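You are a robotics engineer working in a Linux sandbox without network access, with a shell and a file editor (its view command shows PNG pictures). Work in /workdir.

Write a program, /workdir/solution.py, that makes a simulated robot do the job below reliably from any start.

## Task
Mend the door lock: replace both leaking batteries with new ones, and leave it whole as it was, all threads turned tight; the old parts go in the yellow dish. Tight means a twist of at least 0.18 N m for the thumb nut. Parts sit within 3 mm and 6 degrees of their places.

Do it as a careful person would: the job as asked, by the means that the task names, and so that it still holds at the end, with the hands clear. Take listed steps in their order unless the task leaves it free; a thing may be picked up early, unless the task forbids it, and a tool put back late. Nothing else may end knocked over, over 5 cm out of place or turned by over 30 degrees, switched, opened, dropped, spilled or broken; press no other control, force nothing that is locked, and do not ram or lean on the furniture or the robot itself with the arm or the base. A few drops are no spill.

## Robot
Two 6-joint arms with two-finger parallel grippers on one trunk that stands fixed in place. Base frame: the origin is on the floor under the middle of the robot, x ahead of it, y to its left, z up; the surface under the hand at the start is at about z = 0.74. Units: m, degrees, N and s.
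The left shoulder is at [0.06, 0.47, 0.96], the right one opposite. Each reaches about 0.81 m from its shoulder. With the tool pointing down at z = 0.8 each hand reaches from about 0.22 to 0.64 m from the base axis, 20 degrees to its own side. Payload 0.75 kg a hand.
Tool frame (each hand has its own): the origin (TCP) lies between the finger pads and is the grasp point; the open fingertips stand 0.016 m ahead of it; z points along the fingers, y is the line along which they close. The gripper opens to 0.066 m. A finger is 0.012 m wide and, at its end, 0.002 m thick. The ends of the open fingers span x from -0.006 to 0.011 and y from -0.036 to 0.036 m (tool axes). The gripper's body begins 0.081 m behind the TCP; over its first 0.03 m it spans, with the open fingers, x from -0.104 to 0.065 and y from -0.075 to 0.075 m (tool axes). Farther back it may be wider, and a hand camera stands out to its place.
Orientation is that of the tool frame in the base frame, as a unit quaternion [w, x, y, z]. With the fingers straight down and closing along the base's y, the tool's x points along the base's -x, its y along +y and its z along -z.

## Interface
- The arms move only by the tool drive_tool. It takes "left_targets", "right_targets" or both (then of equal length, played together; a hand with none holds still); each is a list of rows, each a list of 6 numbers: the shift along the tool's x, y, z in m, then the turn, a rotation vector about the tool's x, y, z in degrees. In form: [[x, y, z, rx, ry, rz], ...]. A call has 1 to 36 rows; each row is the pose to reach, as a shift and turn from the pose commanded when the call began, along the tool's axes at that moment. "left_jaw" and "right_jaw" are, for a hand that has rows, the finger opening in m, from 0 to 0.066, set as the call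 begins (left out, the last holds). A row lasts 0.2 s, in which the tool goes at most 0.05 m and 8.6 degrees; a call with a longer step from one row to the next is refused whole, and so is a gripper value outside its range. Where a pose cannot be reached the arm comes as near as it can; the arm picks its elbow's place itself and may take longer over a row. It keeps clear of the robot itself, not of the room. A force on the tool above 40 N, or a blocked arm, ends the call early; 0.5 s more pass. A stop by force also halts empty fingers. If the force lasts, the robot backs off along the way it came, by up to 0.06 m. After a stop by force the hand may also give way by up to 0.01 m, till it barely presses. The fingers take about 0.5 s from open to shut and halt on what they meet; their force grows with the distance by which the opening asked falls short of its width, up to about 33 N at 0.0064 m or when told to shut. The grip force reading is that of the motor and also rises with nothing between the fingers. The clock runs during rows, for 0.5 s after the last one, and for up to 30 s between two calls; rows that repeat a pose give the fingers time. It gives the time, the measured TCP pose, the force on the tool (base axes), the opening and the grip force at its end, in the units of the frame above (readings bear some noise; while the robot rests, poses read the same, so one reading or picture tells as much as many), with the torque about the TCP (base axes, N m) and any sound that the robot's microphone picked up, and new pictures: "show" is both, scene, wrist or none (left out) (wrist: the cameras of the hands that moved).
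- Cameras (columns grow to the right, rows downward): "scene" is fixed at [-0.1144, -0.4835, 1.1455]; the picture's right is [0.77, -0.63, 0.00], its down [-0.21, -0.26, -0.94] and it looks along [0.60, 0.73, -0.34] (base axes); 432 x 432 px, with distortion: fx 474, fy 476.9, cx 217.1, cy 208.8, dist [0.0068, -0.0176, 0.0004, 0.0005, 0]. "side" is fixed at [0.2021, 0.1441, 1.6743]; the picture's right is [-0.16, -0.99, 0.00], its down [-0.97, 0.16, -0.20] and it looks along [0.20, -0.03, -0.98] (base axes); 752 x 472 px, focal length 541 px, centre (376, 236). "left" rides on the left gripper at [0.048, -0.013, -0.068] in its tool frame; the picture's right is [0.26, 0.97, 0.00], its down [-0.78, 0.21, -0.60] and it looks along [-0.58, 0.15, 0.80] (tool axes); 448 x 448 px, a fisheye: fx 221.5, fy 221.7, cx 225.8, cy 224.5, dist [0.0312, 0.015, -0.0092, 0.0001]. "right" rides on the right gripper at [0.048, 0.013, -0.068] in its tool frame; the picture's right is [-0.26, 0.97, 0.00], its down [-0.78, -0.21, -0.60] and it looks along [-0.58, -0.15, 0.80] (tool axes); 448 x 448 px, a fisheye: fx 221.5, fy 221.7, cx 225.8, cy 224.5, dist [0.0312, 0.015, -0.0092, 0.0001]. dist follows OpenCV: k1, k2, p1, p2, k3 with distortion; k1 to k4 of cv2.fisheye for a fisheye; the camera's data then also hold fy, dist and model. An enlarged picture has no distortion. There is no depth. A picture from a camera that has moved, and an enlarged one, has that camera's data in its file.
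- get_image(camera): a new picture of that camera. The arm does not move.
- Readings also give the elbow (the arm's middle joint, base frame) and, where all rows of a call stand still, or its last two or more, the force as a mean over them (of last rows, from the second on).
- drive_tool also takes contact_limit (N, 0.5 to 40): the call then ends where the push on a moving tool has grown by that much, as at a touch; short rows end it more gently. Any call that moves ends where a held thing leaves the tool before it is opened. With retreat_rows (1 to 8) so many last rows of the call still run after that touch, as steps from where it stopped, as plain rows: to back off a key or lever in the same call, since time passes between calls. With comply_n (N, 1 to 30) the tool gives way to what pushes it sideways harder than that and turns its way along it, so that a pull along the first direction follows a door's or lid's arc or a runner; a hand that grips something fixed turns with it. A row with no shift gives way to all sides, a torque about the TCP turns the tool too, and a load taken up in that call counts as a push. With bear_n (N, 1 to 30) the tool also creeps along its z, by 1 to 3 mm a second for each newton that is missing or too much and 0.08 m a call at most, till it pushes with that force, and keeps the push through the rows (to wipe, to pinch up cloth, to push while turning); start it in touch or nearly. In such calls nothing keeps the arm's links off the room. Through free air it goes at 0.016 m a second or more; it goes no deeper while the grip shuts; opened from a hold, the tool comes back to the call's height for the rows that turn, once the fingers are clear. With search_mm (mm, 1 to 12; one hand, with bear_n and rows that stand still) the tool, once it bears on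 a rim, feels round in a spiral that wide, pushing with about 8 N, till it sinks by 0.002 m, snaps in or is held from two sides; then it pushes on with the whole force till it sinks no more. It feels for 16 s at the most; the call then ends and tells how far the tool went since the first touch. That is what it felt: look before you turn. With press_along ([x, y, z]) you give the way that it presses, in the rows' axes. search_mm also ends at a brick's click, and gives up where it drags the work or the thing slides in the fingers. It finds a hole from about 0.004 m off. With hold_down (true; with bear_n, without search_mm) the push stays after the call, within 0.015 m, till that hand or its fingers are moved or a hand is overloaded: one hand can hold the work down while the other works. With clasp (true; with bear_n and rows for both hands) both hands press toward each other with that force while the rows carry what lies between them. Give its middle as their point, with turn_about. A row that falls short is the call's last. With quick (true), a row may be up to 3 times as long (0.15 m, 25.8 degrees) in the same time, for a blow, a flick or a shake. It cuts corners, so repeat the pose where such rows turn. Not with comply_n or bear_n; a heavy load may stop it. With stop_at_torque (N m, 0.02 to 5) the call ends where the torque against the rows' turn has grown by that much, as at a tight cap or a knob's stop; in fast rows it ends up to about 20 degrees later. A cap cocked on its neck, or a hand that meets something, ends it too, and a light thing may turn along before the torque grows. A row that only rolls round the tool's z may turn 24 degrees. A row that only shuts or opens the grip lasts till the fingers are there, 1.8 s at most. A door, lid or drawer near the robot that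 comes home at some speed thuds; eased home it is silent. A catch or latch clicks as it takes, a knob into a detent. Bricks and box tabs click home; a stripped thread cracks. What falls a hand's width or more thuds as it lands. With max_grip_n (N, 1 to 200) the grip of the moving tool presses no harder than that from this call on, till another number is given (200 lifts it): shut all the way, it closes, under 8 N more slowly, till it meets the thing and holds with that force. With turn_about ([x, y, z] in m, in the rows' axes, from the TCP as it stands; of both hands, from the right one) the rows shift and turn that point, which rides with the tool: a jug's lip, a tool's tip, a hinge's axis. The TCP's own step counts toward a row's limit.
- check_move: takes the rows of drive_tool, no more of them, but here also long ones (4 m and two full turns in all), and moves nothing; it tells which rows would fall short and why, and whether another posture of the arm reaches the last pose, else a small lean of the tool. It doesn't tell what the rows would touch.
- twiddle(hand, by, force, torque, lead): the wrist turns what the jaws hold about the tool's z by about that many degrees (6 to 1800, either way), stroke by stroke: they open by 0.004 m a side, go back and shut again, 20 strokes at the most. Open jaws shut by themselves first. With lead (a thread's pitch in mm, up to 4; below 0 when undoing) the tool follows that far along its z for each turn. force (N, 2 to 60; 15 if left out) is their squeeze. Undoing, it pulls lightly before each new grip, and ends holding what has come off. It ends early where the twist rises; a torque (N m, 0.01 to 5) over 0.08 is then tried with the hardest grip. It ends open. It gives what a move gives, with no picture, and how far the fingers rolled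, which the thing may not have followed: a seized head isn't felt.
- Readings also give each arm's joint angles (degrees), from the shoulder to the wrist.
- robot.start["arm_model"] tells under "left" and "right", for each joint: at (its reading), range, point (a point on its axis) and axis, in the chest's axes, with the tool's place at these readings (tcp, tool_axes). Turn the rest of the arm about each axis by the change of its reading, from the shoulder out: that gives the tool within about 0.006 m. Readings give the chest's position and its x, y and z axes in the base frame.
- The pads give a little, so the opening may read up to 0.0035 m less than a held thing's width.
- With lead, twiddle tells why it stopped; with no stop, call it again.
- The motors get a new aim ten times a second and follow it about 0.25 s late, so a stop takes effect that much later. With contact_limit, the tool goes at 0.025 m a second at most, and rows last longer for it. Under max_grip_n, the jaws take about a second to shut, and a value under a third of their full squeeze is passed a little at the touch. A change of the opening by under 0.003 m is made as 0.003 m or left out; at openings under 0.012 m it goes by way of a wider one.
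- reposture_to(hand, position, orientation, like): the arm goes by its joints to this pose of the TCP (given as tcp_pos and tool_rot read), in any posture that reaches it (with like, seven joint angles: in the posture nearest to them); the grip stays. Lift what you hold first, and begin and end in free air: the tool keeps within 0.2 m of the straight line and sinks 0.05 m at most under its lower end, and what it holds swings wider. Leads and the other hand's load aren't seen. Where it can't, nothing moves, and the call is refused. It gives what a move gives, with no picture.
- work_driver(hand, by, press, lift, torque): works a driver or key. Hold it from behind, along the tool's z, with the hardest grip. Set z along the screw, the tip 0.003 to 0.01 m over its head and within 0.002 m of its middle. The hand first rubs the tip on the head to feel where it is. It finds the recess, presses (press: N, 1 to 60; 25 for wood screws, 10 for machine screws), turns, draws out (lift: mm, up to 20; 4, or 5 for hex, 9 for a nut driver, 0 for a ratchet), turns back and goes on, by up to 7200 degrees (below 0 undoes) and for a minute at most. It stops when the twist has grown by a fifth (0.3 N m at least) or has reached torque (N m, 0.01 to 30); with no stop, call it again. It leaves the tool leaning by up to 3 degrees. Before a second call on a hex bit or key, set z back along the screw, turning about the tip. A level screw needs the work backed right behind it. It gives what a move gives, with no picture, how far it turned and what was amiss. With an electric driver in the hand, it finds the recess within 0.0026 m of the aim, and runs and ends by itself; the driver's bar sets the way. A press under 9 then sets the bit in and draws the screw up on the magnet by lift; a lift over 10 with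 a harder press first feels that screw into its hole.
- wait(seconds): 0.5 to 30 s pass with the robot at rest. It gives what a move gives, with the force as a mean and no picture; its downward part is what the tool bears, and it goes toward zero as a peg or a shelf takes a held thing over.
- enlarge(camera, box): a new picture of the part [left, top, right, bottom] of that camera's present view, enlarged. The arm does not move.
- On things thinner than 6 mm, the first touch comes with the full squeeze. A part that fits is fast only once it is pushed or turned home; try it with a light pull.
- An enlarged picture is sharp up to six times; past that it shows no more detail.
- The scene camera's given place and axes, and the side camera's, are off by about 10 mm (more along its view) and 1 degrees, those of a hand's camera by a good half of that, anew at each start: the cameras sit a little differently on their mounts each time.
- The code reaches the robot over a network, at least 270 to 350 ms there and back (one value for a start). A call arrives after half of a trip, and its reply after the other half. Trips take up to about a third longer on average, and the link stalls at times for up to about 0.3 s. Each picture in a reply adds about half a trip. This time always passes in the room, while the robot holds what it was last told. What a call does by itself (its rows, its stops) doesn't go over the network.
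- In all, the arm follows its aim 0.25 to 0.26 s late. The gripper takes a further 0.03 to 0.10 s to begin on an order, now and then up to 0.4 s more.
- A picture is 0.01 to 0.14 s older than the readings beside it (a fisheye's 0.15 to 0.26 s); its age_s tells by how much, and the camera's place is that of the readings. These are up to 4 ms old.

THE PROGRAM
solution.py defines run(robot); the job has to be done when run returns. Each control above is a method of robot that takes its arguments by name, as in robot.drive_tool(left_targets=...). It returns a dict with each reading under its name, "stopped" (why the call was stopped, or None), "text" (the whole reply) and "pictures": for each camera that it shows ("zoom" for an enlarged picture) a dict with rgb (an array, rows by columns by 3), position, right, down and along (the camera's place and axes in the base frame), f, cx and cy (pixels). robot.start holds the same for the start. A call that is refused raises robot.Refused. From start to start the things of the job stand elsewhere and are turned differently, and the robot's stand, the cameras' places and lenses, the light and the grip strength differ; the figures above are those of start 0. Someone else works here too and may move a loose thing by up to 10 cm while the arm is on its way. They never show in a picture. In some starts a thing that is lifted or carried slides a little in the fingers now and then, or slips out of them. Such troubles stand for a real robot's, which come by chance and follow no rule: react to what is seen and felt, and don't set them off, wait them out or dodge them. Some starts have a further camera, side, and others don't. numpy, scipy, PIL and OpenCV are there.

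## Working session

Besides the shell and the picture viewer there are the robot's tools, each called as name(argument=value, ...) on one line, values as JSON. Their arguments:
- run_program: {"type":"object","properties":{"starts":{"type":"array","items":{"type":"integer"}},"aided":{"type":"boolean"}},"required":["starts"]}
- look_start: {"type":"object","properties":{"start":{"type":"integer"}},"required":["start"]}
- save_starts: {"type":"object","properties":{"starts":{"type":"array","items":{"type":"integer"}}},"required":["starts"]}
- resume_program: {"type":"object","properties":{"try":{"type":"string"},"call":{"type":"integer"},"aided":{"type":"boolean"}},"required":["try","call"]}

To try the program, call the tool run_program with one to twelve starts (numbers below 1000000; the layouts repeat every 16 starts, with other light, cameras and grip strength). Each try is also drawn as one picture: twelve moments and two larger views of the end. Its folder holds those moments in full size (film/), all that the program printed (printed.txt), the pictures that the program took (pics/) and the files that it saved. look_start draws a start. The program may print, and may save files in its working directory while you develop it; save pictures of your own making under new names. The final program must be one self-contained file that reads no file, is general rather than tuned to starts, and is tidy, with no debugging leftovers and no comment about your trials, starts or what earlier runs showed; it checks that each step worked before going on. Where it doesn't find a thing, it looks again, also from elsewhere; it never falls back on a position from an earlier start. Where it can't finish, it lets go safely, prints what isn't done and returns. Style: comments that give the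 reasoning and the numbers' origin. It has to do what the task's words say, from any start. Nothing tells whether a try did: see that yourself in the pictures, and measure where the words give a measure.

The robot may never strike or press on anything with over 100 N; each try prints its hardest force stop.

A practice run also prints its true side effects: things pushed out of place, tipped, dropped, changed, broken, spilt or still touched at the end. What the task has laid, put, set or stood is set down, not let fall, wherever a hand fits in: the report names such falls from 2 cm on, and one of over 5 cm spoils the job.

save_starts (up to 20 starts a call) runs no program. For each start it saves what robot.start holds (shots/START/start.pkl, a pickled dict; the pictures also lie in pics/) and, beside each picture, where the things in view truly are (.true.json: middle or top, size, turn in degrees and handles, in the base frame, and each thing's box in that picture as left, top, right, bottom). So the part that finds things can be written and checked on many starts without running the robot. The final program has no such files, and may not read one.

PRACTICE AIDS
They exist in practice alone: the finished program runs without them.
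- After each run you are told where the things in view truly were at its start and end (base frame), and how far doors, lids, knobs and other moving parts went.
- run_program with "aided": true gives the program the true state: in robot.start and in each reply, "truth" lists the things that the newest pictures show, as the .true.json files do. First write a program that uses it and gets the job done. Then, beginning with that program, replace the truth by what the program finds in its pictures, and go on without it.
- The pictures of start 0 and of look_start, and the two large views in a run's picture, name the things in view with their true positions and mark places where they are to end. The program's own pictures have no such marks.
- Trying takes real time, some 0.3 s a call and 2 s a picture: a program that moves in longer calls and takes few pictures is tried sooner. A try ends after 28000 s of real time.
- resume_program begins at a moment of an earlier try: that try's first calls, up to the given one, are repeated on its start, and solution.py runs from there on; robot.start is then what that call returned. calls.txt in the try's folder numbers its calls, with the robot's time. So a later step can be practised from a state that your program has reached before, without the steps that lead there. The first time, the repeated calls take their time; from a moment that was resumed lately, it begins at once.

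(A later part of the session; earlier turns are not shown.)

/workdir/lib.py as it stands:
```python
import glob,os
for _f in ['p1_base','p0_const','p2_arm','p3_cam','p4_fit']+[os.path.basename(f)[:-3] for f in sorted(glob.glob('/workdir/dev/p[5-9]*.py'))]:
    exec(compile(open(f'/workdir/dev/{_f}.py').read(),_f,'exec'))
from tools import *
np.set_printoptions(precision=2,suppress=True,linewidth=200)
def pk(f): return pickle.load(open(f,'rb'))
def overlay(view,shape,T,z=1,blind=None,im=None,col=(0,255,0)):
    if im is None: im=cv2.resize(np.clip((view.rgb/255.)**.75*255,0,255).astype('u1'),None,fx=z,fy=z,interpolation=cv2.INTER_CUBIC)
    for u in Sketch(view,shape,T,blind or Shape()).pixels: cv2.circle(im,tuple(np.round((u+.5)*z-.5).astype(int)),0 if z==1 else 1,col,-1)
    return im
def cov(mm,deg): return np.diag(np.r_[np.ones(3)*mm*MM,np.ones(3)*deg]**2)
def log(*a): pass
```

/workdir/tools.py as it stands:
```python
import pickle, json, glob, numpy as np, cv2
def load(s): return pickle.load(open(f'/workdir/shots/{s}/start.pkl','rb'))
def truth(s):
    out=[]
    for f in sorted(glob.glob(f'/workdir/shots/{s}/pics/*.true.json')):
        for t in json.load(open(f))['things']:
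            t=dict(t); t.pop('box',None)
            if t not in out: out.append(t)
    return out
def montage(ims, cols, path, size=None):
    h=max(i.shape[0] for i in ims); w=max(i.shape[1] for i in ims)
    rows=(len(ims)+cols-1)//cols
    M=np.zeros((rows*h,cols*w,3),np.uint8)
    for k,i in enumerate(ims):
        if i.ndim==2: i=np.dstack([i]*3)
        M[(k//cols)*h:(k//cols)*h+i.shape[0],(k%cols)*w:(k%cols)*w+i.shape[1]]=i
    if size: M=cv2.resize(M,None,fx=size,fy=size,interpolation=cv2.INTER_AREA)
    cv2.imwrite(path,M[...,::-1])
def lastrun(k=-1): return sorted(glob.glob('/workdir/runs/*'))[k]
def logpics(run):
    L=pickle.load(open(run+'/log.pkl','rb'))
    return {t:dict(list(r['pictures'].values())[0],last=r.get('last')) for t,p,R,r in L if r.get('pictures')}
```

```bash
cd /workdir; cat dev/p9_job.py
```

```text
OUTLOOKS = [(0, (0.36, 0.06, 1.0), 0), (0, (0.38, 0.28, 1.0), 0), (0, (0.50, 0.14, 1.0), 15),
            (1, (0.36, -0.14, 1.0), 0), (1, (0.50, -0.08, 1.0), 15)]
STROKE = 160
THREAD = 5.3 * MM
RISE = MM * STROKE / 180
SNUG, TIGHT = 0.13, 0.27
Way = namedtuple("Way", "clear entry rest press slack aside", defaults=(None,))
WAYS = {NUT.name: Way(0.009, 0.009, THREAD, 3 * MM, 1.7 * MM, (-0.02, 0)),
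        COVER.name: Way(STUD_TOP, 0.012, 0, 3 * MM, 2 * MM, (0, -0.085)),
        STRAP.name: Way(0.022, 0.022, 0, 3 * MM, 2 * MM),
        FRESH.name: Way(0.036, 0.018, 0, 7 * MM, 2.4 * MM)}


class Job(Hands):
    def __init__(self, robot):
        super().__init__(robot)
        self.leaflet, self.rest, self.tub = Thing(LEAFLET), Thing(REST), Thing(TUB)
        self.cover, self.strap, self.started = Thing(COVER), Thing(STRAP), None
        self.nuts, self.old, self.new = ([Thing(kind), Thing(kind)] for kind in (NUT, LEAKING, FRESH))
        self.seats = {self.cover: shift(z=COVER_TOP / 2), self.strap: shift(z=PILLAR_TOP + 4.5 * MM)}
        for side, nut, old, new in zip((1, -1), self.nuts, self.old, self.new):
            self.seats[nut] = shift(side * STUD_X, 0, COVER_TOP + 7 * MM)
            self.seats[old] = self.seats[new] = shift(-side * BAY_X, 0, CELL_SEAT) @ spin(90)

    def nearest_arm(self, thing):
        return min(self.arms, key=lambda arm: norm((thing.centre - arm.shoulder)[:2]))

    @property
    def worker(self):
        return self.nearest_arm(self.lock)

    def seat(self, part, height=0.0):
        play = 0.1 if part.kind is NUT else 0.6
        self.put(part, shift(z=height) @ self.seats[part], spread(play, 0.2, 0.2, play), self.lock)

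    def height(self, part):
        return (inv(self.lock.place) @ part.world)[2, 3] - self.seats[part][2, 3]

    def outlook(self, side, point, lean):
        arm, point = self.arms[side], np.array(point)
        self.stow(self.other(arm))
        self.travel(arm, arm.lean(point, lean) @ shift(*point) @ DOWN, 0.066)
        return self.picture(arm)

    def candidates(self, shots, thing, least, floor):
        for score, place in spot(shots, thing.kind, floor, least):
            point = place[:3, 3]
            printed = thing is not self.leaflet and self.leaflet.known and apply(inv(self.leaflet.place), point)[1] > 0.01
            if not printed and not self.taken(thing, point) and (floor <= TRAY_Z or self.over_lock(point)):
                log('   spot', thing.kind.name, '%.2f' % score, point * 1000, '%.0f' % heading(place[:2, 0]))
                yield place

    def over_lock(self, point):
        return self.lock.known and (np.abs(apply(inv(self.lock.place), point) - PLATE_CENTRE)[:2] < PLATE_HALF[:2] + 0.012).all()

    def survey(self):
        for arm in self.arms:
            if not self.find_mount(arm):
                raise Trouble("the %s hand's camera does not show its fingers" % arm.side)
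        for part in (*self.nuts, self.cover, self.strap, *self.old):
            self.seat(part)
        shots = []
        for outlook in OUTLOOKS:
            shot = self.outlook(*outlook)
            shots.append(shot)
            for thing, least in ((self.tray, 0.75), (self.leaflet, 0.7), (self.lock, 0.55), (self.dish, 0.7),
                                 (self.rest, 0.75), (self.tub, 0.7), (self.new[0], 0.45), (self.new[1], 0.45)):
                if not thing.known:
                    floor = TABLE_Z if thing in (self.tray, self.leaflet, self.tub) else TRAY_Z
                    large = thing in (self.tray, self.leaflet)
                    for place in self.candidates(shots if large else [shot], thing, least, floor):
                        in_view = large or shot.colours(block(thing.kind.half[0] * (X + Y), place[:3, 3]))[1].all()
                        if in_view and self.confirm(shot, thing, place):
                            break
                elif thing is not self.leaflet:
                    self.measure(shot, thing)
        self.missing = [thing for thing in (self.tray, self.lock, self.dish, *self.new) if not thing.known]

    def confirm(self, shot, thing, place):
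        if thing is self.leaflet:
            self.put(thing, place, spread(10, 1, 0.1, 2))
            return True
        if thing is self.lock:
            return self.identify(shot, thing, [place, place @ spin(180)], spread(8, 0.7, 0.1, 3))
        high = place[2, 3] - thing.kind.half[2] > DISH_Z
        doubt = spread(8, 12 if high else 4, 8, 12) if thing in self.seats else spread(10, 0.7, 0.1, 3 if thing is self.tray else 5)
        if self.identify(shot, thing, [place], doubt, least=0.6 if thing in self.seats else 0.5) and self.taken(thing, thing.centre):
            thing.place = None
        return thing.known

    def taken(self, thing, point):
        return any(norm(point - t.centre) < 0.014 for t in self.things if t is not thing and t.kind.half == thing.kind.half)

    def outlooks_over(self, thing):
        arm = self.nearest_arm(thing)
        out = arm.outward(thing.centre)
        points = [thing.centre * [1, 1, 0] - back * out + aside * np.cross(Z, out) + height * Z
                  for back, aside, height in ((0.06, 0, 0.97), (0.03, 0.07, 0.92), (0.03, -0.07, 0.92))]
        return [(self.arms.index(arm), point, 15) for point in points if arm.reaches(arm.lean(point, 15) @ shift(*point) @ DOWN)]

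    def find(self, thing):
        last, near = (thing.world, self.outlooks_over(thing)) if thing.known else (None, [])
        thing.place = thing.holder = None
        for i, outlook in enumerate(near + OUTLOOKS):
            shot = self.outlook(*outlook)
            if (i < len(near) and self.found_on_seat(shot.arm, thing, last) or self.found_by_colour(shot, thing)
                    or i < len(near) and self.found_by_outline(shot, thing, last)):
                if thing in (self.cover, self.strap) and thing.world[:3, 0] @ last[:3, 0] < 0:
                    thing.place = thing.place @ spin(180)
                return
        raise Trouble("the %s is nowhere to be seen" % thing.kind.name)

    def found_on_seat(self, arm, thing, last):
        if thing not in self.seats or norm((inv(self.lock.place @ self.seats[thing]) @ last)[:2, 3]) > 0.01:
            return False
        shot = self.picture(arm, self.lock.extent(0.015))
        self.track(shot, self.lock, DRIFTS)
        return self.identify(shot, thing, [self.seats[thing]], spread(0.5, 3, 1, 1), self.lock, 0.6)

    def found_by_colour(self, shot, thing):
        floors = ([PLATE_Z + COVER_TOP, PLATE_Z] if thing in self.seats else []) + [TRAY_Z]
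        for place in (place for floor in floors for place in self.candidates([shot], thing, 0.3, floor)):
            around = apply(place, block(np.array(thing.kind.half) + 0.03))
            if self.confirm(self.picture(shot.arm, around) if thing in self.seats else shot, thing, place):
                return True
        return False

    def found_by_outline(self, shot, thing, last):
        if thing not in (self.lock, self.cover):
            return False
        lying = shift(*last[:2, 3], TRAY_Z + thing.kind.half[2]) @ spin(heading(last[:2, 0]))
        around = [shift(*step) @ lying for step in block((0.09, 0.09, 0), step=0.031)]
        doubt = spread(12, 0.7, 0.1, 10) if thing is self.lock else spread(12, 8, 6, 10)
        return self.identify(shot, thing, [lying], doubt, least=0.75) or self.identify(shot, thing, around, doubt, least=0.6)

    def look_at_lock(self, arm):
        shot = self.picture(arm, self.lock.extent(0.015))
        self.see(shot, self.lock)
        return shot

    def fetch(self, thing, detour):
        mounted = thing.holder is self.lock
        for back in ((HOVER,) if mounted else (0.08, HOVER)):
            grip = self.choose_grip(thing, detour)
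            arm = grip.arm
            self.stow(self.other(arm))
            self.travel(arm, self.grip_pose(thing.kind, thing.world, grip)[0] @ shift(z=-back), 0.066 if thing is self.cover else 0.05)
            if mounted:
                shot = self.look_at_lock(arm)
            else:
                shot = self.picture(arm, thing.extent(0.06 if back > HOVER else 0.02))
                for neighbour in (self.tray, self.rest, self.dish):
                    if neighbour.known and back > HOVER:
                        self.track(shot, neighbour, DRIFTS[:2], 0.6)
            if not self.track(shot, thing, DRIFTS * (0.3 if mounted else 1)):
                self.missing.append(thing)
                self.fail_grip(thing, grip, "there is no sign of the ")
        self.reach_for(thing, grip)
        return grip

    def regrip(self, nut, grip, wrist, along_pad=0.0):
        arm = grip.arm
        arm.jaws(opening_round(2 * NUT_RADIUS))
        arm.roll(wrist)
        shot = self.picture(arm, self.lock.extent(0.015))
        found = self.track(shot, self.lock, DRIFTS)
        self.loosen(nut, spread(0, 0.5, 0, 0))
        if not (found and self.track(shot, nut, 0.3 * DRIFTS)):
            self.missing += [self.lock, nut]
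            raise Setback("the thumb nut is not to be seen on its stud")
        log('      nut height %.2f' % (self.height(nut) * 1000))
        T = pose(turn_onto(arm.tool[:3, 2], -Z) @ arm.tool[:3, :3], self.grip_pose(NUT, nut.world, grip)[0][:3, 3]) @ shift(-along_pad)
        arm.settle(T, 0.8 * MM)
        state(arm, 'back', T)
        self.shut_on(nut, grip)

    def turn(self, arm, wrist, **options):
        free = arm.roll(wrist, **options)
        state(arm, 'turned'); facts(self)
        if arm.width < NUT_RADIUS:
            raise Setback("the fingers have come off the thumb nut")
        return free

    def unscrew(self, nut, grip):
        arm = grip.arm
        for _ in range(max(2, int((THREAD - self.height(nut)) / RISE + 1.6))):
            self.regrip(nut, grip, -STROKE)
            if self.height(nut) < 0.5 * MM:
                self.turn(arm, 24 - STROKE, rate=3)
            if not self.turn(arm, STROKE, stop_at_torque=0.2): log('UNSCREW STOPPED')
            nut.place = shift(z=np.clip(THREAD - self.height(nut), 0, RISE)) @ nut.place

    def lever(self, cell):
        arm, body = cell.holder, level(cell.world)
        end = -np.sign(body[:3, 0] @ arm.outward(cell.centre))
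        pivot, start = body @ shift(end * 0.015), arm.tool
        for degrees, lift in ((8, 3 * MM), (20, 4 * MM), (20, 8 * MM)):
            self.go(arm, shift(z=lift) @ pivot @ pose(rot([0, end * degrees, 0])) @ inv(pivot) @ start, 0.002, free=False)
            state(arm, 'lever', start); facts(self, ('door lock', 'leaking battery'))

    def comes_free(self, part):
        arm = part.holder
        if not self.lifts(arm):
            return False
        if part is self.cover:
            return True
        self.go(arm, shift(z=0.008) @ arm.tool, 0.003)
        lock, moved = self.probe(self.picture(arm, self.lock.extent(0.015)), self.lock, spread(2, 2, 0.2, 1))
        state(arm, 'lifted'); facts(self); log('      lock moved %.2f' % lock.share, moved[:3] * 1000, moved[3:])
        return not lock.count or lock.share > 0.45 and moved[2] < 5 * MM

    def take_off(self, part):
        grip = self.fetch(part, lambda arm, held: 3 * (arm is not self.worker))
        arm = grip.arm
        if part.kind is NUT:
            self.unscrew(part, grip)
        else:
            self.shut_on(part, grip)
        height, start = self.height(part), arm.tool
        self.hold(part, grip)
        if part.kind in CELLS:
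            self.lever(part)
        if not self.comes_free(part):
            self.go(arm, start, 0.003)
            self.seat(part, height)
            raise Setback("the %s has not come off" % part.kind.name)
        self.go(arm, shift(z=0.05 if part is self.cover else 0.04) @ start, 0.005)

    def pick(self, thing, detour):
        if thing.holder is self.lock:
            self.take_off(thing)
        elif not isinstance(thing.holder, Arm):
            grip = self.fetch(thing, detour)
            self.shut_on(thing, grip)
            self.hold(thing, grip)
            if not self.lifts(grip.arm):
                self.lose(thing)
                raise Setback("the %s is caught on something" % thing.kind.name)
            self.go(grip.arm, shift(z=0.012) @ grip.arm.tool)
        self.stow(self.other(thing.holder))
        return self.see_load(thing.holder)

    def park(self, arm, taker):
        thing = self.load(arm)
        points = block((0.16, 0.36, 0), (0.39, 0.1, 0), 0.0125)
        points[:, 2] = [self.floor(point) for point in points]
        points = points[points[:, 2] < DISH_Z]
        away = lambda point: norm((points - point)[:, :2], axis=1)
        costs = 10 * away(thing.centre) + 3 * (points[:, 2] < TRAY_Z) + 60 * (away(taker.shoulder) - 0.55).clip(0)
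        if thing.kind not in CELLS:
            costs += 15 * (0.72 - away(self.other(arm).shoulder)).clip(0)
        for cell in self.new:
            if cell.holder is None:
                costs += 25 * (0.15 - away(cell.centre)).clip(0)
        if thing.kind in CELLS:
            spot_ = self.choose_spot(arm, points, costs, range(0, 360, 30), (0, 10), 0.012, taker)
        else:
            yaws = heading(self.tray.place[:2, 0]) + np.arange(0, 360, 90)
            spot_ = self.choose_spot(arm, points, costs, [heading(thing.world[:2, 0]), *yaws] if thing.kind is NUT else yaws, (0,), 0.012)
        if spot_ is None:
            raise Trouble("there is no room to put down the " + thing.kind.name)
        self.set_down(arm, spot_)

    def lay_aside(self, part):
        if part.holder or self.over_lock(part.centre):
            self.pick(part, lambda arm, held: 3 * (arm is not self.worker))
            self.park(part.holder, self.worker)

    def throw_out(self, cell):
        for _ in range(4):
            if not cell.holder and self.dish.covers(cell.centre):
                self.put(cell, inv(self.dish.place) @ cell.place, spread(2, 0.5, 1, 5), self.dish)
                return
            self.pick(cell, lambda arm, held: 3 * (arm is not self.nearest_arm(self.dish)))
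            arm = cell.holder
            points = apply(self.dish.place, block((0.04, 0.024, 0), (0, 0, -8.5 * MM), 0.008))
            yaws = heading(self.dish.place[:2, 0]) + np.arange(0, 360, 15)
            spot_ = self.choose_spot(arm, points, 10 * norm(points - self.dish.centre, axis=1), yaws, range(0, 26, 5), 0.006)
            if spot_:
                self.set_down(arm, spot_, self.dish)
            else:
                self.park(arm, self.other(arm))
        raise Trouble("the leaking cell cannot be brought into the dish")

    def seat_pose(self, part, height):
        return self.lock.place @ shift(z=height) @ self.seats[part] @ inv(part.place)

    def sits_well(self, part, arm, held):
        if arm is not self.worker:
            return False
        if part.kind is NUT:
            return angle(held[:3, 2], -Z) < 4 and abs(held[0, 3]) < 2 * MM
        held = level(held, -Z)
        pad = apply(inv(held), [PAD, 0, TIP - part.kind.bite])
        central = part.kind is not FRESH or abs(pad[0]) < 2 * MM and abs(held[1, 0]) < 0.3
        return central and angle(held[:3, 2], -Z) < 11 and arm.reaches(self.lock.place @ self.seats[part] @ inv(held))

    def check_seat_in_hand(self, part):
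        if not (self.see_load(part.holder) and self.sits_well(part, part.holder, part.place)):
            raise Setback("the %s has slid in the fingers" % part.kind.name)

    def line_up(self, part):
        arm, way = part.holder, WAYS[part.kind.name]
        if part.kind is NUT:
            upright = arm.joints_for(shift(*(self.lock.place @ self.seats[part])[:3, 3]) @ DOWN)
            turn = inv(arm.tool_at(np.r_[upright[:5], 60])) @ self.seat_pose(part, 0)
            part.place = part.place @ spin(-heading(turn[:2, 0]))
        aside = shift(*way.aside * np.sign(arm.mount[:2, 3])) if way.aside else np.eye(4)
        self.travel(arm, self.seat_pose(part, way.clear + 0.013) @ aside)
        self.check_seat_in_hand(part)
        self.look_at_lock(arm)
        arm.settle(self.seat_pose(part, way.clear + 0.012), 1.5 * MM)
        state(arm, 'over', self.seat_pose(part, way.clear + 0.012))
        arm.settle(self.seat_pose(part, way.entry + 4 * MM), 0.8 * MM)
        self.check_seat_in_hand(part)
        if not way.aside:
            self.look_at_lock(arm)
        state(arm, 'over', self.seat_pose(part, way.entry + 4 * MM))
        arm.settle(self.seat_pose(part, way.entry + 4 * MM), 0.5 * MM)
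        state(arm, 'lined up', self.seat_pose(part, way.entry + 4 * MM))

    def push_home(self, part):
        arm, way = part.holder, WAYS[part.kind.name]
        stalls, caught = 0, part.kind is not FRESH
        while stalls < 3:
            before = self.height(part)
            depth = max(before - 8 * MM, way.rest - way.press) - stalls * 2 * MM
            arm.move(self.seat_pose(part, depth), 0.002, free=False)
            state(arm, 'in', self.seat_pose(part, way.rest))
            stalled = before - self.height(part) < 2 * MM
            if stalled and part.kind is not FRESH and self.height(part) > way.rest + way.slack:
                arm.wiggle((3 + stalls) * MM)
                state(arm, 'wiggled', self.seat_pose(part, way.rest))
            self.check(arm)
            astray = norm((inv(self.lock.place @ self.seats[part]) @ part.world)[:2, 3]) > 3.5 * MM
            home = self.height(part) < way.rest + way.slack and not astray
            caught = caught or "snap" in arm.reply["text"]
            if home and caught or astray:
                break
            stalls += stalled
        if not (home or caught and part.kind is FRESH):
            raise Setback("the %s did not go in" % part.kind.name)
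        self.seat(part, way.rest)
        if part.kind is NUT:
            self.started = part
            self.turn(arm, -STROKE, rate=12)
        arm.follow([arm.q])

    def tighten(self, nut):
        arm = self.worker
        for _ in range(12):
            self.regrip(nut, Grip(arm), STROKE)
            height = self.height(nut)
            if height > THREAD - 1.5 * MM:
                arm.move(shift(z=-3 * MM) @ arm.tool, free=False)
            free = self.turn(arm, -STROKE, rate=22 if height > 1.8 * MM else 6, stop_at_torque=SNUG)
            arm.follow([arm.q])
            if free:
                nut.place = shift(z=-np.clip(height, 0, RISE)) @ nut.place
            elif self.comes_tight(nut):
                return
        self.started = None
        raise Setback("the thumb nut does not come tight")

    def comes_tight(self, nut):
        arm, twists = self.worker, []
        self.regrip(nut, Grip(arm), STROKE, 2.5 * MM)
        stopped = not self.turn(arm, STROKE - 60, rate=3, stop_at_torque=TIGHT)
        for _ in range(6):
            self.turn(arm, arm.aim[5] - 2.5, rate=1)
            twists.append(-arm.settled_twist())
            log('      settled twist %.2f' % twists[-1])
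            if stopped and twists[-1] > TIGHT:
                return True
        return np.mean(twists[2:]) > 0.24

    def put_on(self, part):
        arm = self.worker
        for _ in range(4):
            seen = self.pick(part, lambda arm, held: 2.5 * (not self.sits_well(part, arm, held)) + (arm is not self.worker))
            if seen and self.sits_well(part, part.holder, part.place):
                self.line_up(part)
                return self.push_home(part)
            self.park(part.holder, arm)
        raise Trouble("the %s cannot be taken square" % part.kind.name)

    def install(self, part):
        arm = self.worker
        if part is self.started and part.holder is self.lock:
            self.fetch(part, lambda arm, held: 9 * (arm is not self.worker))
        else:
            self.put_on(part)
        if part.kind is NUT:
            self.tighten(part)
        self.withdraw(arm)
        self.seat(part)
        arm.jaws(0.066)
        found, off = self.probe(self.look_at_lock(arm), part, spread(0.5, 2, 2, 1))
        log('      SEATED', part.kind.name, '%.2f' % found.share, off[:3] * 1000, off[3:])
        if found.share < 0.55 or off[2] > 2.5 * MM or norm(off[3:5]) > 5:
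            self.started = None
            self.missing.append(part)
            raise Setback("the %s does not sit in its place" % part.kind.name)

    def recover(self):
        for arm in self.arms:
            if arm.tool[2, 3] < 0.85:
                if self.load(arm):
                    self.go(arm, shift(z=0.03) @ arm.tool)
                else:
                    self.withdraw(arm)
        while self.missing:
            self.find(self.missing[0])
            self.missing.pop(0)

    def persist(self, step, thing):
        for attempt in range(8):
            try:
                if attempt or self.missing:
                    self.recover()
                return step(thing)
            except Setback as setback:
                print("Trying again:", setback); log('SETBACK', setback); everything(self)
        raise Trouble("eight tries with the %s have failed" % thing.kind.name)

    def steps(self):
        return ([(self.lay_aside, part) for part in (*self.nuts, self.cover, self.strap)]
                + [(self.throw_out, cell) for cell in self.old]
                + [(self.install, part) for part in (*self.new, self.strap, self.cover, *self.nuts)])

    def leave(self, arm):
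        faults = Trouble, self.robot.Refused
        with suppress(*faults):
            if self.load(arm):
                self.go(arm, shift(z=0.03) @ arm.tool)
                self.park(arm, arm)
        with suppress(*faults):
            if self.load(arm):
                arm.move(shift(z=TRAY_Z + TIP - arm.tool[2, 3]) @ arm.tool, 0.005, contact_limit=12)
                self.load(arm).place = None
            if arm.tool[2, 3] < 0.85:
                self.withdraw(arm)
        with suppress(*faults):
            self.stow(arm)
```

```bash
cd /workdir; cat mm.py; cat ed.py; cat c2.py; for r in 10 14 19 23; do echo == $r; grep -n -B14 -A8 "SETBACK" runs/028_start$r/log.txt | cut -c1-200 | grep -v TRUTH; done | head -230
```

```text
import sys,cv2,glob,numpy as np
from tools import montage
import pickle
run=sys.argv[1]; ims=[]
for n in sys.argv[2:]:
    if n.startswith('r'):
        im=pickle.load(open('runs/%s/raw_%04d.pkl'%(run,int(n[1:])),'rb'))['rgb']; im=np.clip((im/255.)**.75*255,0,255).astype('u1')
    elif n.startswith('f'): im=cv2.imread(sorted(glob.glob('runs/%s/film/*'%run))[int(n[1:])])[...,::-1]
    else:
        k,*kind=n.split(':'); im=cv2.imread(sorted(glob.glob('runs/%s/see_%04d_%s*.jpg'%(run,int(k),kind[0] if kind else '')))[0])[...,::-1]
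    ims.append(np.ascontiguousarray(im))
montage(ims,min(3,len(ims)),'m.png')
def sub(p,a,b,n=1):
    s=open('/workdir/dev/'+p).read(); assert s.count(a)>=1,(p,a); assert n==0 or s.count(a)==1,(p,a,'many'); open('/workdir/dev/'+p,'w').write(s.replace(a,b))
from lib import *
def log(*a): print(*a)
src=open('/workdir/dev/hooks.py').read()
class Spy: pass
def restore(path):
    spy=Spy()
    class U(pickle.Unpickler):
        def persistent_load(s,p): return spy if p[0]=='spy' else globals()[p[1]]
    spy.n, spy.start, obj = U(open(path,'rb')).load()
    return obj
if __name__=='__main__':
    job=restore('runs/027_start9/ck_7.pkl')
    cell=job.new[1]; cell.place=shift(0.613,0.023,0.748)@spin(-101)
    print(job.leaflet.place, apply(inv(job.leaflet.place),cell.centre), apply(inv(job.tray.place),cell.centre))
    ob=job.obstacles(cell)
    for arm in job.arms:
        print(arm.side, norm((cell.centre-arm.shoulder)[:2]))
        for turn in (0,180,90,270):
          for pitch in range(-60,61,5):
            for slant in range(-40,41,10):
                g=Grip(arm,turn,pitch,slant); T,sunk=job.grip_pose(FRESH,cell.place,g)
                if arm.joints_for(T) is not None:
                    b=apply(T,BODY); tips=ob.clearance(apply(T,finger_points(opening_round(grip_width(FRESH,g))))).min()
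                    if sunk<0.009 and not (slant and turn%180): print(turn,pitch,slant,'sunk %.1f'%(sunk*1e3),arm.reaches(T),arm.reaches(T@shift(z=-HOVER)),'body %.0f %.0f tips %.1f'%(ob.clearance(b).min()*1e3,(b[:,2].min()-TRAY_Z)*1e3,tips*1e3),arm.joints_for(T).round())
== 10
276-      down #227 t 527 p [ 354.35 -101.29  771.63] err [ 0.14 -1.1   2.14] rot [-0.2  -0.15 -0.1 ] w 15.5 F [  6.5 -13.8   1.7] q6 22
277-   see #230 l leaking cell share 0.71 n 93 chi 9 moved [1.7 4.1 2.9] [ 0.   0.  -0.4]
278-CHECKPOINT 6 call 230
279-STEP 6 install fresh cell
280-   cheapest 7.73 ['right', 180, 5, -25]
281-   see #233 r tray       share 0.82 n 44 chi 3 moved [-1.1 -0.4  0.4] [ 0.1  0.1 -0.5]
282-   see #233 r cell rest  share 1.00 n 94 chi 26 moved [-4.6 -3.4 -2.1] [ 0.1 -0.1  0. ]
283-   see #233 r yellow dish share 0.00 n 0 chi 0 moved [-0. -0. -0.] [ 0.  0. -0.]
284-   see #233 r yellow dish share 0.00 n 0 chi 0 moved [-0. -0. -0.] [ 0.  0. -0.]
285-   see #233 r fresh cell share 0.84 n 74 chi 11 moved [-1.1 -1.2  1. ] [-0.1  0.2 -0.2]
286-   cheapest 7.73 ['right', 180, 5, -25]
287-   see #235 r fresh cell share 0.00 n 74 chi 0 moved [ 0. -0.  0.] [ 0. -0. -0.]
288-   see #235 r fresh cell share 0.05 n 74 chi 7 moved [10.2  4.2  0.4] [ 0.  -0.  -0.4]
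289-   see #235 r fresh cell share 0.39 n 75 chi 13 moved [30.6 11.4  2.6] [-0.8 -0.3 22.9]
290:SETBACK there is no sign of the fresh cell
292-   spot fresh cell 0.81 [519.18  24.84 754.22] 135
293-   see #240 r fresh cell share 0.94 n 85 chi 6 moved [ 0.1  3.8 10.1] [-0.1  2.   1.5]
294-   cheapest 4.49 ['left', 180, -15, 0]
295-   see #243 l tray       share 0.88 n 29 chi 5 moved [-0.5 -1.9  0.4] [-0.4  0.1  0.4]
296-   see #243 l cell rest  share 0.93 n 85 chi 9 moved [-2.2  2.8  1.2] [ 0.2  0.2 -0.3]
297-   see #243 l yellow dish share 0.00 n 0 chi 0 moved [ 0.  0. -0.] [ 0. -0. -0.]
298-   see #243 l yellow dish share 0.00 n 0 chi 0 moved [ 0.  0. -0.] [ 0. -0. -0.]
== 14
372-        in #371 t 853 p [330.1   98.47 809.37] err [ 0.02 -0.28  7.94] rot [-0.03 -0.06 -0.06] w 14.8 F [ 0.7 -2.1  4.4] q6 -43
373-        in #372 t 855 p [330.46  98.01 801.27] err [ 0.38 -0.74 -0.15] rot [-0.15 -0.1  -0.07] w 14.8 F [-0.2 -0.9  9.2] q6 -43
374-   see #377 l lock       share 0.71 n 293 chi 1 moved [0.1 0.2 0.2] [-0.1 -0.1 -0.1]
375-   see #377 l strap      share 0.93 n 148 chi 1 moved [ 0.7  0.5 -0.3] [ 1.2 -0.5  0.2]
376-      SEATED strap 0.93 [ 0.66  0.45 -0.28] [ 1.16 -0.53  0.19]
377-CHECKPOINT 9 call 377
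378-STEP 9 install cover
379-   cheapest 0.11 ['left', 0, 0, 0]
380-   see #379 l tray       share 0.86 n 50 chi 3 moved [ 0.4 -2.7  0.6] [-0.4 -0.  -0.1]
381-   see #379 l cell rest  share 0.93 n 117 chi 12 moved [-3.2  3.7  2. ] [-0.   0.1 -0.4]
382-   see #379 l yellow dish share 0.88 n 102 chi 4 moved [ 1.5  0.7 -1. ] [ 0.  -0.1 -0. ]
383-   see #379 l cover      share 0.10 n 204 chi 13 moved [ 1.6 -3.9  0.2] [-0.1  0.1 -0.1]
384-   see #379 l cover      share 0.13 n 204 chi 1 moved [ 2.1 -3.1  0.1] [ 0.   0.  -2.5]
385-   see #379 l cover      share 0.27 n 191 chi 11 moved [-13.5 -28.1   0.7] [-0.1 -0.  24.2]
386:SETBACK there is no sign of the cover
388-   spot cover 0.61 [433.5  -14.37 763.  ] 81
389-   see #382 l cover      share 1.23 n 204 chi 1 moved [-4.2 -3.3 -3.1] [0.8 0.3 7.8]
390-   cheapest 3.86 ['right', 0, 0, 0]
391-   see #385 r tray       share 0.83 n 89 chi 2 moved [-0.5 -0.9  0.3] [-0.2  0.1  0.3]
392-   see #385 r cell rest  share 0.93 n 118 chi 6 moved [-1.7 -0.1  1.5] [-0.   0.1 -0.2]
393-   see #385 r yellow dish share 0.87 n 144 chi 7 moved [ 1.6 -0.1 -1.4] [-0.1 -0.2 -0.5]
394-   see #385 r cover      share 1.08 n 204 chi 6 moved [0.3 0.7 2.8] [ 0.3  0.3 -0.3]
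--
463-   see #475 l thumb nut  share 0.80 n 34 chi 0 moved [ 0.1 -0.  -0.6] [0.  0.1 0. ]
464-   cheapest 0.03 [array([0.41, 0.19, 0.75]), np.float64(-96.07048604418844), 0]
465-   see #477 l thumb nut  share 0.81 n 34 chi 0 moved [ 0.1  0.  -0.1] [ 0.1 -0.2  0. ]
466-      down #479 t 1082 p [414.87 184.78 767.43] err [-0.88  0.31  0.23] rot [0.24 0.2  0.15] w 24.9 F [-1.2  0.6  1.7] q6 -30
467-   see #482 l thumb nut  share 0.87 n 56 chi 0 moved [-0.2 -0.3  0.7] [ 0.  -0.1 -0. ]
468-   cheapest 0.07 ['left', 30, 0, 0]
469-   see #484 l tray       share 0.76 n 69 chi 0 moved [ 0.3  0.1 -0.1] [-0.  -0.1  0. ]
470-   see #484 l cell rest  share 0.00 n 0 chi 0 moved [ 0. -0.  0.] [-0.  0.  0.]
471-   see #484 l cell rest  share 0.00 n 0 chi 0 moved [ 0. -0.  0.] [-0.  0.  0.]
472-   see #484 l yellow dish share 0.00 n 0 chi 0 moved [-0. -0.  0.] [ 0. -0.  0.]
473-   see #484 l yellow dish share 0.00 n 0 chi 0 moved [-0. -0.  0.] [ 0. -0.  0.]
474-   see #484 l thumb nut  share 0.89 n 56 chi 1 moved [-0.3 -0.4  0.1] [-0. -0.  0.]
475-   cheapest 0.07 ['left', 30, 0, 0]
476-   see #486 l thumb nut  share 0.86 n 56 chi 1 moved [0.1 0.2 0.5] [-0. -0.  0.]
477:SETBACK the fingers did not get round the thumb nut
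479-   cheapest 0.15 ['left', 0, 0, 0]
480-   see #497 l tray       share 0.85 n 32 chi 0 moved [-0.  -0.3  0.1] [-0.   0.   0.1]
481-   see #497 l cell rest  share 0.99 n 48 chi 2 moved [-0.6  0.2  1.5] [-0.   0.1 -0. ]
482-   see #497 l yellow dish share 0.84 n 51 chi 2 moved [-0.3 -1.   0.5] [ 0.   0.  -0.1]
483-   see #497 l thumb nut  share 0.93 n 56 chi 2 moved [-0.6 -0.3 -0. ] [-0. -0.  0.]
484-   cheapest 0.15 ['left', 0, 0, 0]
485-   see #499 l thumb nut  share 0.94 n 56 chi 3 moved [ 0.6  0.7 -0.1] [-0.1 -0.   0. ]
== 19
414-STEP 10 install thumb nut
415-   cheapest 0.02 ['left', 60, 0, 0]
416-   see #442 l tray       share 0.74 n 20 chi 0 moved [ 0.3 -0.8 -0. ] [-0.1 -0.  -0.2]
417-   see #442 l cell rest  share 0.00 n 0 chi 0 moved [-0.  0.  0.] [ 0. -0.  0.]
418-   see #442 l cell rest  share 0.00 n 0 chi 0 moved [-0.  0.  0.] [ 0. -0.  0.]
419-   see #442 l yellow dish share 0.75 n 75 chi 4 moved [ 0.3 -2.4 -2. ] [-0.1 -0.3  0.5]
420-   see #442 l thumb nut  share 0.88 n 56 chi 1 moved [0.5 0.6 0.4] [ 0.1 -0.  -0.1]
421-   cheapest 0.02 ['left', 60, 0, 0]
422-   see #444 l thumb nut  share 0.91 n 56 chi 1 moved [-0.3  0.3 -0. ] [-0.1 -0.   0. ]
423-   at grip #447 t 984 p [438.92 137.76 763.7 ] err [-0.71  1.92 -0.66] rot [0.33 0.12 0.43] w 36.0 F [ 1.3 -0.1 -1. ] q6 -7
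424-      shut #448 t 986 p [439.26 137.07 763.99]  w 24.6 F [ 1.7 -0.7 -0.4] q6 -7
425-     lifts #449 t 988 p [438.98 137.29 775.1 ] err [-0.29  0.22 11.11] rot [ 0.05  0.16 -0.22] w 24.6 F [ 7.1 -8.6 -2.2] q6 -7
426-   see #451 l thumb nut  share 0.85 n 41 chi 2 moved [ 0.3  0.5 -1.4] [ 0.8 -0.4  0. ]
427-   see #453 l thumb nut  share 0.91 n 41 chi 0 moved [-0.2  0.2 -0.3] [0.5 0.3 0. ]
428:SETBACK the thumb nut has slid in the fingers
430-   see #455 l thumb nut  share 0.90 n 41 chi 0 moved [-0.2  0.2 -0.4] [0.4 0.3 0. ]
431-   cheapest 1.40 [array([0.44, 0.14, 0.75]), np.float64(-111.56250409523022), 0]
432-   see #457 l thumb nut  share 0.91 n 41 chi 0 moved [-0.2  0.2 -0.3] [0.2 0.2 0. ]
433-      down #460 t 1008 p [436.29 136.94 764.07] err [-0.84 -0.11 -1.93] rot [0.13 0.05 0.06] w 24.6 F [ 1.1 -0.7 -2. ] q6 41
434-   see #463 l thumb nut  share 0.91 n 56 chi 1 moved [ 1.4 -1.2 -0.2] [-0.1  0.1  0. ]
435-   cheapest 0.02 ['left', 60, 0, 0]
436-   see #465 l tray       share 0.72 n 22 chi 0 moved [ 0.2 -0.1 -0.1] [-0.  -0.  -0.2]
--
438-   see #465 l cell rest  share 0.00 n 0 chi 0 moved [0. 0. 0.] [0. 0. 0.]
439-   see #465 l yellow dish share 0.00 n 0 chi 0 moved [0. 0. 0.] [0. 0. 0.]
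440-   see #465 l yellow dish share 0.00 n 0 chi 0 moved [0. 0. 0.] [0. 0. 0.]
441-   see #465 l thumb nut  share 0.87 n 56 chi 0 moved [ 0.1 -0.2  0.2] [-0. -0.  0.]
442-   cheapest 0.02 ['left', 60, 0, 0]
443-   see #467 l thumb nut  share 0.91 n 56 chi 1 moved [-0.3  0.2  0.1] [-0. -0.  0.]
444-   at grip #470 t 1026 p [436.16 137.39 764.5 ] err [-1.01  0.85  0.46] rot [ 0.06 -0.12  0.13] w 36.6 F [ 4.3 -3.8 -1.1] q6 -9
445-      shut #471 t 1028 p [436.18 136.9  764.53]  w 24.9 F [ 5.6 -6.6 -0.1] q6 -10
446-     lifts #472 t 1031 p [437.95 135.64 780.58] err [ 1.77 -1.26 16.06] rot [-0.29 -0.38  0.01] w 24.9 F [ 7.5 -6.7 -0.1] q6 -9
447-   see #474 l thumb nut  share 0.81 n 42 chi 1 moved [ 0.3  0.5 -1. ] [ 0.8 -0.3  0. ]
448-   see #476 l thumb nut  share 0.90 n 42 chi 0 moved [-0.2  0.2 -0.3] [0.7 0.3 0. ]
449-   see #477 l lock       share 0.72 n 133 chi 1 moved [-0.5 -1.1 -0.2] [-0.1  0.1  0.1]
450-      over #478 t 1040 p [314.03  52.27 836.55] err [-0.12 -1.07  0.5 ] rot [-0.3   0.16  0.09] w 24.9 F [ 5.7 -6.6  0.3] q6 59
451-   see #483 l thumb nut  share 0.91 n 42 chi 0 moved [-0.3  0.3 -0.5] [0.6 0.3 0. ]
452:SETBACK the thumb nut has slid in the fingers
454-   see #485 l thumb nut  share 0.86 n 42 chi 0 moved [-0.2  0.2 -0.4] [0.3 0.2 0. ]
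455-   cheapest 1.55 [array([0.43, 0.14, 0.75]), np.float64(-111.76668110349527), 0]
456-   see #487 l thumb nut  share 0.91 n 43 chi 0 moved [-0.2  0.2 -0.4] [0.4 0.1 0. ]
457-      down #489 t 1058 p [423.33 138.27 765.58] err [-1.47  1.44 -1.57] rot [0.36 0.15 0.1 ] w 24.9 F [-0.4 -0.5 -2.1] q6 42
458-   see #492 l thumb nut  share 0.90 n 56 chi 1 moved [ 1.3 -1.4 -0.1] [-0.1  0.1 -0. ]
459-   cheapest 0.02 ['left', 60, 0, 0]
460-   see #494 l tray       share 0.75 n 23 chi 0 moved [-0.1 -0.3  0.1] [-0.  0. -0.]
== 23
510-STEP 11 install thumb nut
511-   cheapest 0.03 ['left', 60, 0, 0]
512-   see #521 l tray       share 0.93 n 60 chi 0 moved [-0.9 -0.6  0.8] [-0.1  0.2 -0. ]
513-   see #521 l cell rest  share 0.00 n 0 chi 0 moved [-0.  0.  0.] [ 0. -0. -0.]
514-   see #521 l cell rest  share 0.00 n 0 chi 0 moved [-0.  0.  0.] [ 0. -0. -0.]
515-   see #521 l yellow dish share 0.00 n 0 chi 0 moved [-0.  0.  0.] [ 0. -0.  0.]
516-   see #521 l yellow dish share 0.00 n 0 chi 0 moved [-0.  0.  0.] [ 0. -0.  0.]
517-   see #521 l thumb nut  share 0.97 n 56 chi 0 moved [-0.1 -0.7 -0.1] [-0.  -0.   0.1]
518-   cheapest 0.03 ['left', 60, 0, 0]
519-   see #523 l thumb nut  share 0.96 n 56 chi 1 moved [-0.3  0.2 -0. ] [-0.1 -0.   0. ]
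520-   at grip #526 t 1153 p [291.44 211.8  765.02] err [0.18 0.14 0.76] rot [ 0.1  -0.11 -0.  ] w 36.0 F [-1.7  1.8 -1.8] q6 11
521-      shut #527 t 1155 p [291.46 211.41 765.13]  w 24.8 F [-1.1 -0.3 -0.4] q6 11
522-     lifts #528 t 1157 p [291.88 210.02 778.92] err [ 0.42 -1.39 13.8 ] rot [-0.25  0.03 -0.07] w 24.8 F [ 3.6 -5.5 -2.2] q6 11
523-   #529 drive_tool: stopped in row 5 (left hand): the held thing left the tool; the commanded pose is now the measured one []
524:SETBACK the thumb nut slipped out of the fingers
526-   spot thumb nut 0.69 [362. -14. 769.] 0
527-   see #534 l thumb nut  share 0.00 n 0 chi 0 moved [0. 0. 0.] [ 0.  0. -0.]
528-   spot thumb nut 0.81 [292. 210. 753.] 0
529-   see #535 l thumb nut  share 0.98 n 56 chi 0 moved [0.1 1.  0.3] [0.1 2.6 0. ]
530-   cheapest 0.04 ['left', 330, 0, 0]
531-   see #537 l tray       share 0.87 n 64 chi 0 moved [-0.  -0.5  0.1] [-0.   0.   0.2]
532-   see #537 l cell rest  share 0.00 n 0 chi 0 moved [ 0. -0.  0.] [-0.  0. -0.]
```

```bash
cd /workdir; sed -n 440,478p runs/028_start14/log.txt | cut -c1-200; echo; sed -n 452,480p runs/028_start19/log.txt | cut -c1-200; grep TRUTH runs/028_start14/log.txt | cut -c1-600; python3 mm.py 028_start19 451 453 474 483 485 494; grep -n "^48[5-9]\|^49[0-6]" runs/028_start14/calls.txt | cut -c1-250
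```

```text
   see #442 l thumb nut  share 0.87 n 56 chi 1 moved [-0.1 -0.9 -0.1] [-0.1 -0.   0. ]
   cheapest 0.08 ['left', 30, 0, 0]
   see #444 l thumb nut  share 0.89 n 56 chi 1 moved [-0.1  0.3  0.8] [ 0.  -0.1  0. ]
   at grip #450 t 1031 p [417.56 184.92 766.87] err [ 1.44 -1.8   2.02] rot [-0.24 -0.34 -0.76] w 36.0 F [ 5.5 -4.   0.4] q6 -31
      shut #451 t 1033 p [417.77 184.91 766.98]  w 24.9 F [ 3.3 -4.1  0.4] q6 -31
     lifts #452 t 1035 p [417.61 185.1  780.98] err [-0.16  0.19 14.  ] rot [-0.09  0.02  0.17] w 24.9 F [ 9.4 -6.8 -1.2] q6 -31
   see #454 l thumb nut  share 0.82 n 32 chi 0 moved [ 0.1  0.  -0. ] [ 0.1 -0.1  0. ]
   cheapest 0.02 [array([0.41, 0.19, 0.75]), np.float64(-96.64778969123007), 0]
   see #456 l thumb nut  share 0.80 n 32 chi 0 moved [ 0.   0.  -0.1] [ 0.1 -0.3 -0. ]
      down #460 t 1048 p [416.17 184.82 767.13] err [0.64 0.09 0.9 ] rot [ 0.19 -0.14  0.1 ] w 24.9 F [-10.    8.1  -0.4] q6 -30
   see #463 l thumb nut  share 0.86 n 56 chi 1 moved [-0.2 -0.1  1.1] [ 0. -0. -0.]
   cheapest 0.07 ['left', 30, 0, 0]
   see #465 l tray       share 0.76 n 67 chi 0 moved [ 0.2 -0.3  0.1] [-0.1 -0.   0. ]
   see #465 l cell rest  share 0.00 n 0 chi 0 moved [0. 0. 0.] [-0. -0. -0.]
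   see #465 l cell rest  share 0.00 n 0 chi 0 moved [0. 0. 0.] [-0. -0. -0.]
   see #465 l yellow dish share 0.00 n 0 chi 0 moved [ 0. -0. -0.] [ 0. -0.  0.]
   see #465 l yellow dish share 0.00 n 0 chi 0 moved [ 0. -0. -0.] [ 0. -0.  0.]
   see #465 l thumb nut  share 0.88 n 56 chi 1 moved [-0.1 -0.4  0.2] [-0. -0.  0.]
   cheapest 0.07 ['left', 30, 0, 0]
   see #467 l thumb nut  share 0.87 n 56 chi 0 moved [0.1 0.2 0.3] [ 0. -0.  0.]
   at grip #471 t 1068 p [416.17 185.02 767.54] err [ 1.24 -2.24  2.43] rot [-0.25 -0.33 -0.62] w 36.0 F [-0.5 -1.5  5.5] q6 -30
      shut #472 t 1070 p [416.27 184.86 767.63]  w 24.9 F [-2.6  1.4  2.9] q6 -30
     lifts #473 t 1072 p [414.64 186.25 777.75] err [-1.64  1.38 10.12] rot [0.38 0.49 0.11] w 24.9 F [10.1 -7.8 -2.8] q6 -30
   see #475 l thumb nut  share 0.80 n 34 chi 0 moved [ 0.1 -0.  -0.6] [0.  0.1 0. ]
   cheapest 0.03 [array([0.41, 0.19, 0.75]), np.float64(-96.07048604418844), 0]
   see #477 l thumb nut  share 0.81 n 34 chi 0 moved [ 0.1  0.  -0.1] [ 0.1 -0.2  0. ]
      down #479 t 1082 p [414.87 184.78 767.43] err [-0.88  0.31  0.23] rot [0.24 0.2  0.15] w 24.9 F [-1.2  0.6  1.7] q6 -30
   see #482 l thumb nut  share 0.87 n 56 chi 0 moved [-0.2 -0.3  0.7] [ 0.  -0.1 -0. ]
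   cheapest 0.07 ['left', 30, 0, 0]
   see #484 l tray       share 0.76 n 69 chi 0 moved [ 0.3  0.1 -0.1] [-0.  -0.1  0. ]
   see #484 l cell rest  share 0.00 n 0 chi 0 moved [ 0. -0.  0.] [-0.  0.  0.]
   see #484 l cell rest  share 0.00 n 0 chi 0 moved [ 0. -0.  0.] [-0.  0.  0.]
   see #484 l yellow dish share 0.00 n 0 chi 0 moved [-0. -0.  0.] [ 0. -0.  0.]
   see #484 l yellow dish share 0.00 n 0 chi 0 moved [-0. -0.  0.] [ 0. -0.  0.]
   see #484 l thumb nut  share 0.89 n 56 chi 1 moved [-0.3 -0.4  0.1] [-0. -0.  0.]
   cheapest 0.07 ['left', 30, 0, 0]
   see #486 l thumb nut  share 0.86 n 56 chi 1 moved [0.1 0.2 0.5] [-0. -0.  0.]
SETBACK the fingers did not get round the thumb nut
      TRUTH []

SETBACK the thumb nut has slid in the fingers
      TRUTH []
   see #485 l thumb nut  share 0.86 n 42 chi 0 moved [-0.2  0.2 -0.4] [0.3 0.2 0. ]
   cheapest 1.55 [array([0.43, 0.14, 0.75]), np.float64(-111.76668110349527), 0]
   see #487 l thumb nut  share 0.91 n 43 chi 0 moved [-0.2  0.2 -0.4] [0.4 0.1 0. ]
      down #489 t 1058 p [423.33 138.27 765.58] err [-1.47  1.44 -1.57] rot [0.36 0.15 0.1 ] w 24.9 F [-0.4 -0.5 -2.1] q6 42
   see #492 l thumb nut  share 0.90 n 56 chi 1 moved [ 1.3 -1.4 -0.1] [-0.1  0.1 -0. ]
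   cheapest 0.02 ['left', 60, 0, 0]
   see #494 l tray       share 0.75 n 23 chi 0 moved [-0.1 -0.3  0.1] [-0.  0. -0.]
   see #494 l cell rest  share 0.00 n 0 chi 0 moved [0. 0. 0.] [-0. -0.  0.]
   see #494 l cell rest  share 0.00 n 0 chi 0 moved [0. 0. 0.] [-0. -0.  0.]
   see #494 l yellow dish share 0.73 n 74 chi 0 moved [-0.1 -0.7 -0.3] [-0. -0.  0.]
   see #494 l thumb nut  share 0.88 n 56 chi 0 moved [-0.1 -0.   0. ] [ 0. -0.  0.]
   cheapest 0.02 ['left', 60, 0, 0]
   see #496 l thumb nut  share 0.89 n 56 chi 1 moved [-0.3  0.3  0.3] [-0. -0.  0.]
   at grip #499 t 1076 p [423.61 139.9  764.19] err [-0.31  1.53  0.06] rot [ 0.14 -0.11 -0.1 ] w 36.0 F [-4.1  4.6 -0.8] q6 -9
      shut #500 t 1078 p [423.86 139.07 764.78]  w 24.3 F [-2.7  3.   0. ] q6 -9
     lifts #501 t 1081 p [425.68 138.11 780.16] err [ 1.82 -0.95 15.38] rot [-0.09 -0.24 -0.11] w 24.3 F [-1.4  0.8 -4.4] q6 -9
   see #503 l thumb nut  share 0.84 n 41 chi 1 moved [ 0.3  0.7 -0.4] [ 0.7 -0.4 -0. ]
   see #505 l thumb nut  share 0.89 n 41 chi 0 moved [-0.2  0.2 -0.3] [0.6 0.4 0. ]
   see #506 l lock       share 0.90 n 134 chi 1 moved [-0.4 -0.6 -0. ] [ 0.   0.1 -0.1]
      over #508 t 1092 p [314.12  52.81 836.17] err [-0.09 -0.76  0.59] rot [-0.22  0.14  0.08] w 24.3 F [ 1.7 -3.9 -3.9] q6 59
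   see #514 l thumb nut  share 0.90 n 41 chi 0 moved [-0.2  0.3 -0.4] [0.4 0.3 0. ]
      over #514 t 1101 p [313.76  53.94 826.27] err [-0.27  0.44 -1.73] rot [ 0.34 -0.36  0.08] w 24.3 F [ 1.2 -0.4 -3.6] q6 59
  lined up #519 t 1110 p [314.34  53.15 827.44] err [ 0.31 -0.35 -0.55] rot [-0.32 -0.04  0.03] w 24.3 F [ 1.5 -2.5 -2.7] q6 59
        in #520 t 1112 p [314.2   52.77 820.25] err [ 0.13 -0.71 -0.04] rot [-0.22 -0.13 -0.02] w 24.3 F [ 1.3 -3.3  7.4] q6 59
    turned #521 t 1116 p [315.63  52.64 819.1 ]  w 24.3 F [ 1.2 -1.7  3.5] q6 -159
      truth []
   see #525 l lock       share 0.91 n 92 chi 7 moved [1.  0.2 0.3] [ 0.3  0.2 -0.4]
      TRUTH []
      TRUTH []
485:485 1092.7 s drive_tool
486:486 1093.0 s enlarge
487:487 1095.4 s drive_tool
488:488 1097.1 s drive_tool
489:489 1098.9 s drive_tool
490:490 1100.5 s drive_tool
491:491 1103.0 s drive_tool
492:492 1104.7 s drive_tool
493:493 1106.4 s drive_tool
494:494 1109.1 s drive_tool
495:495 1111.4 s drive_tool
496:496 1114.3 s drive_tool
```

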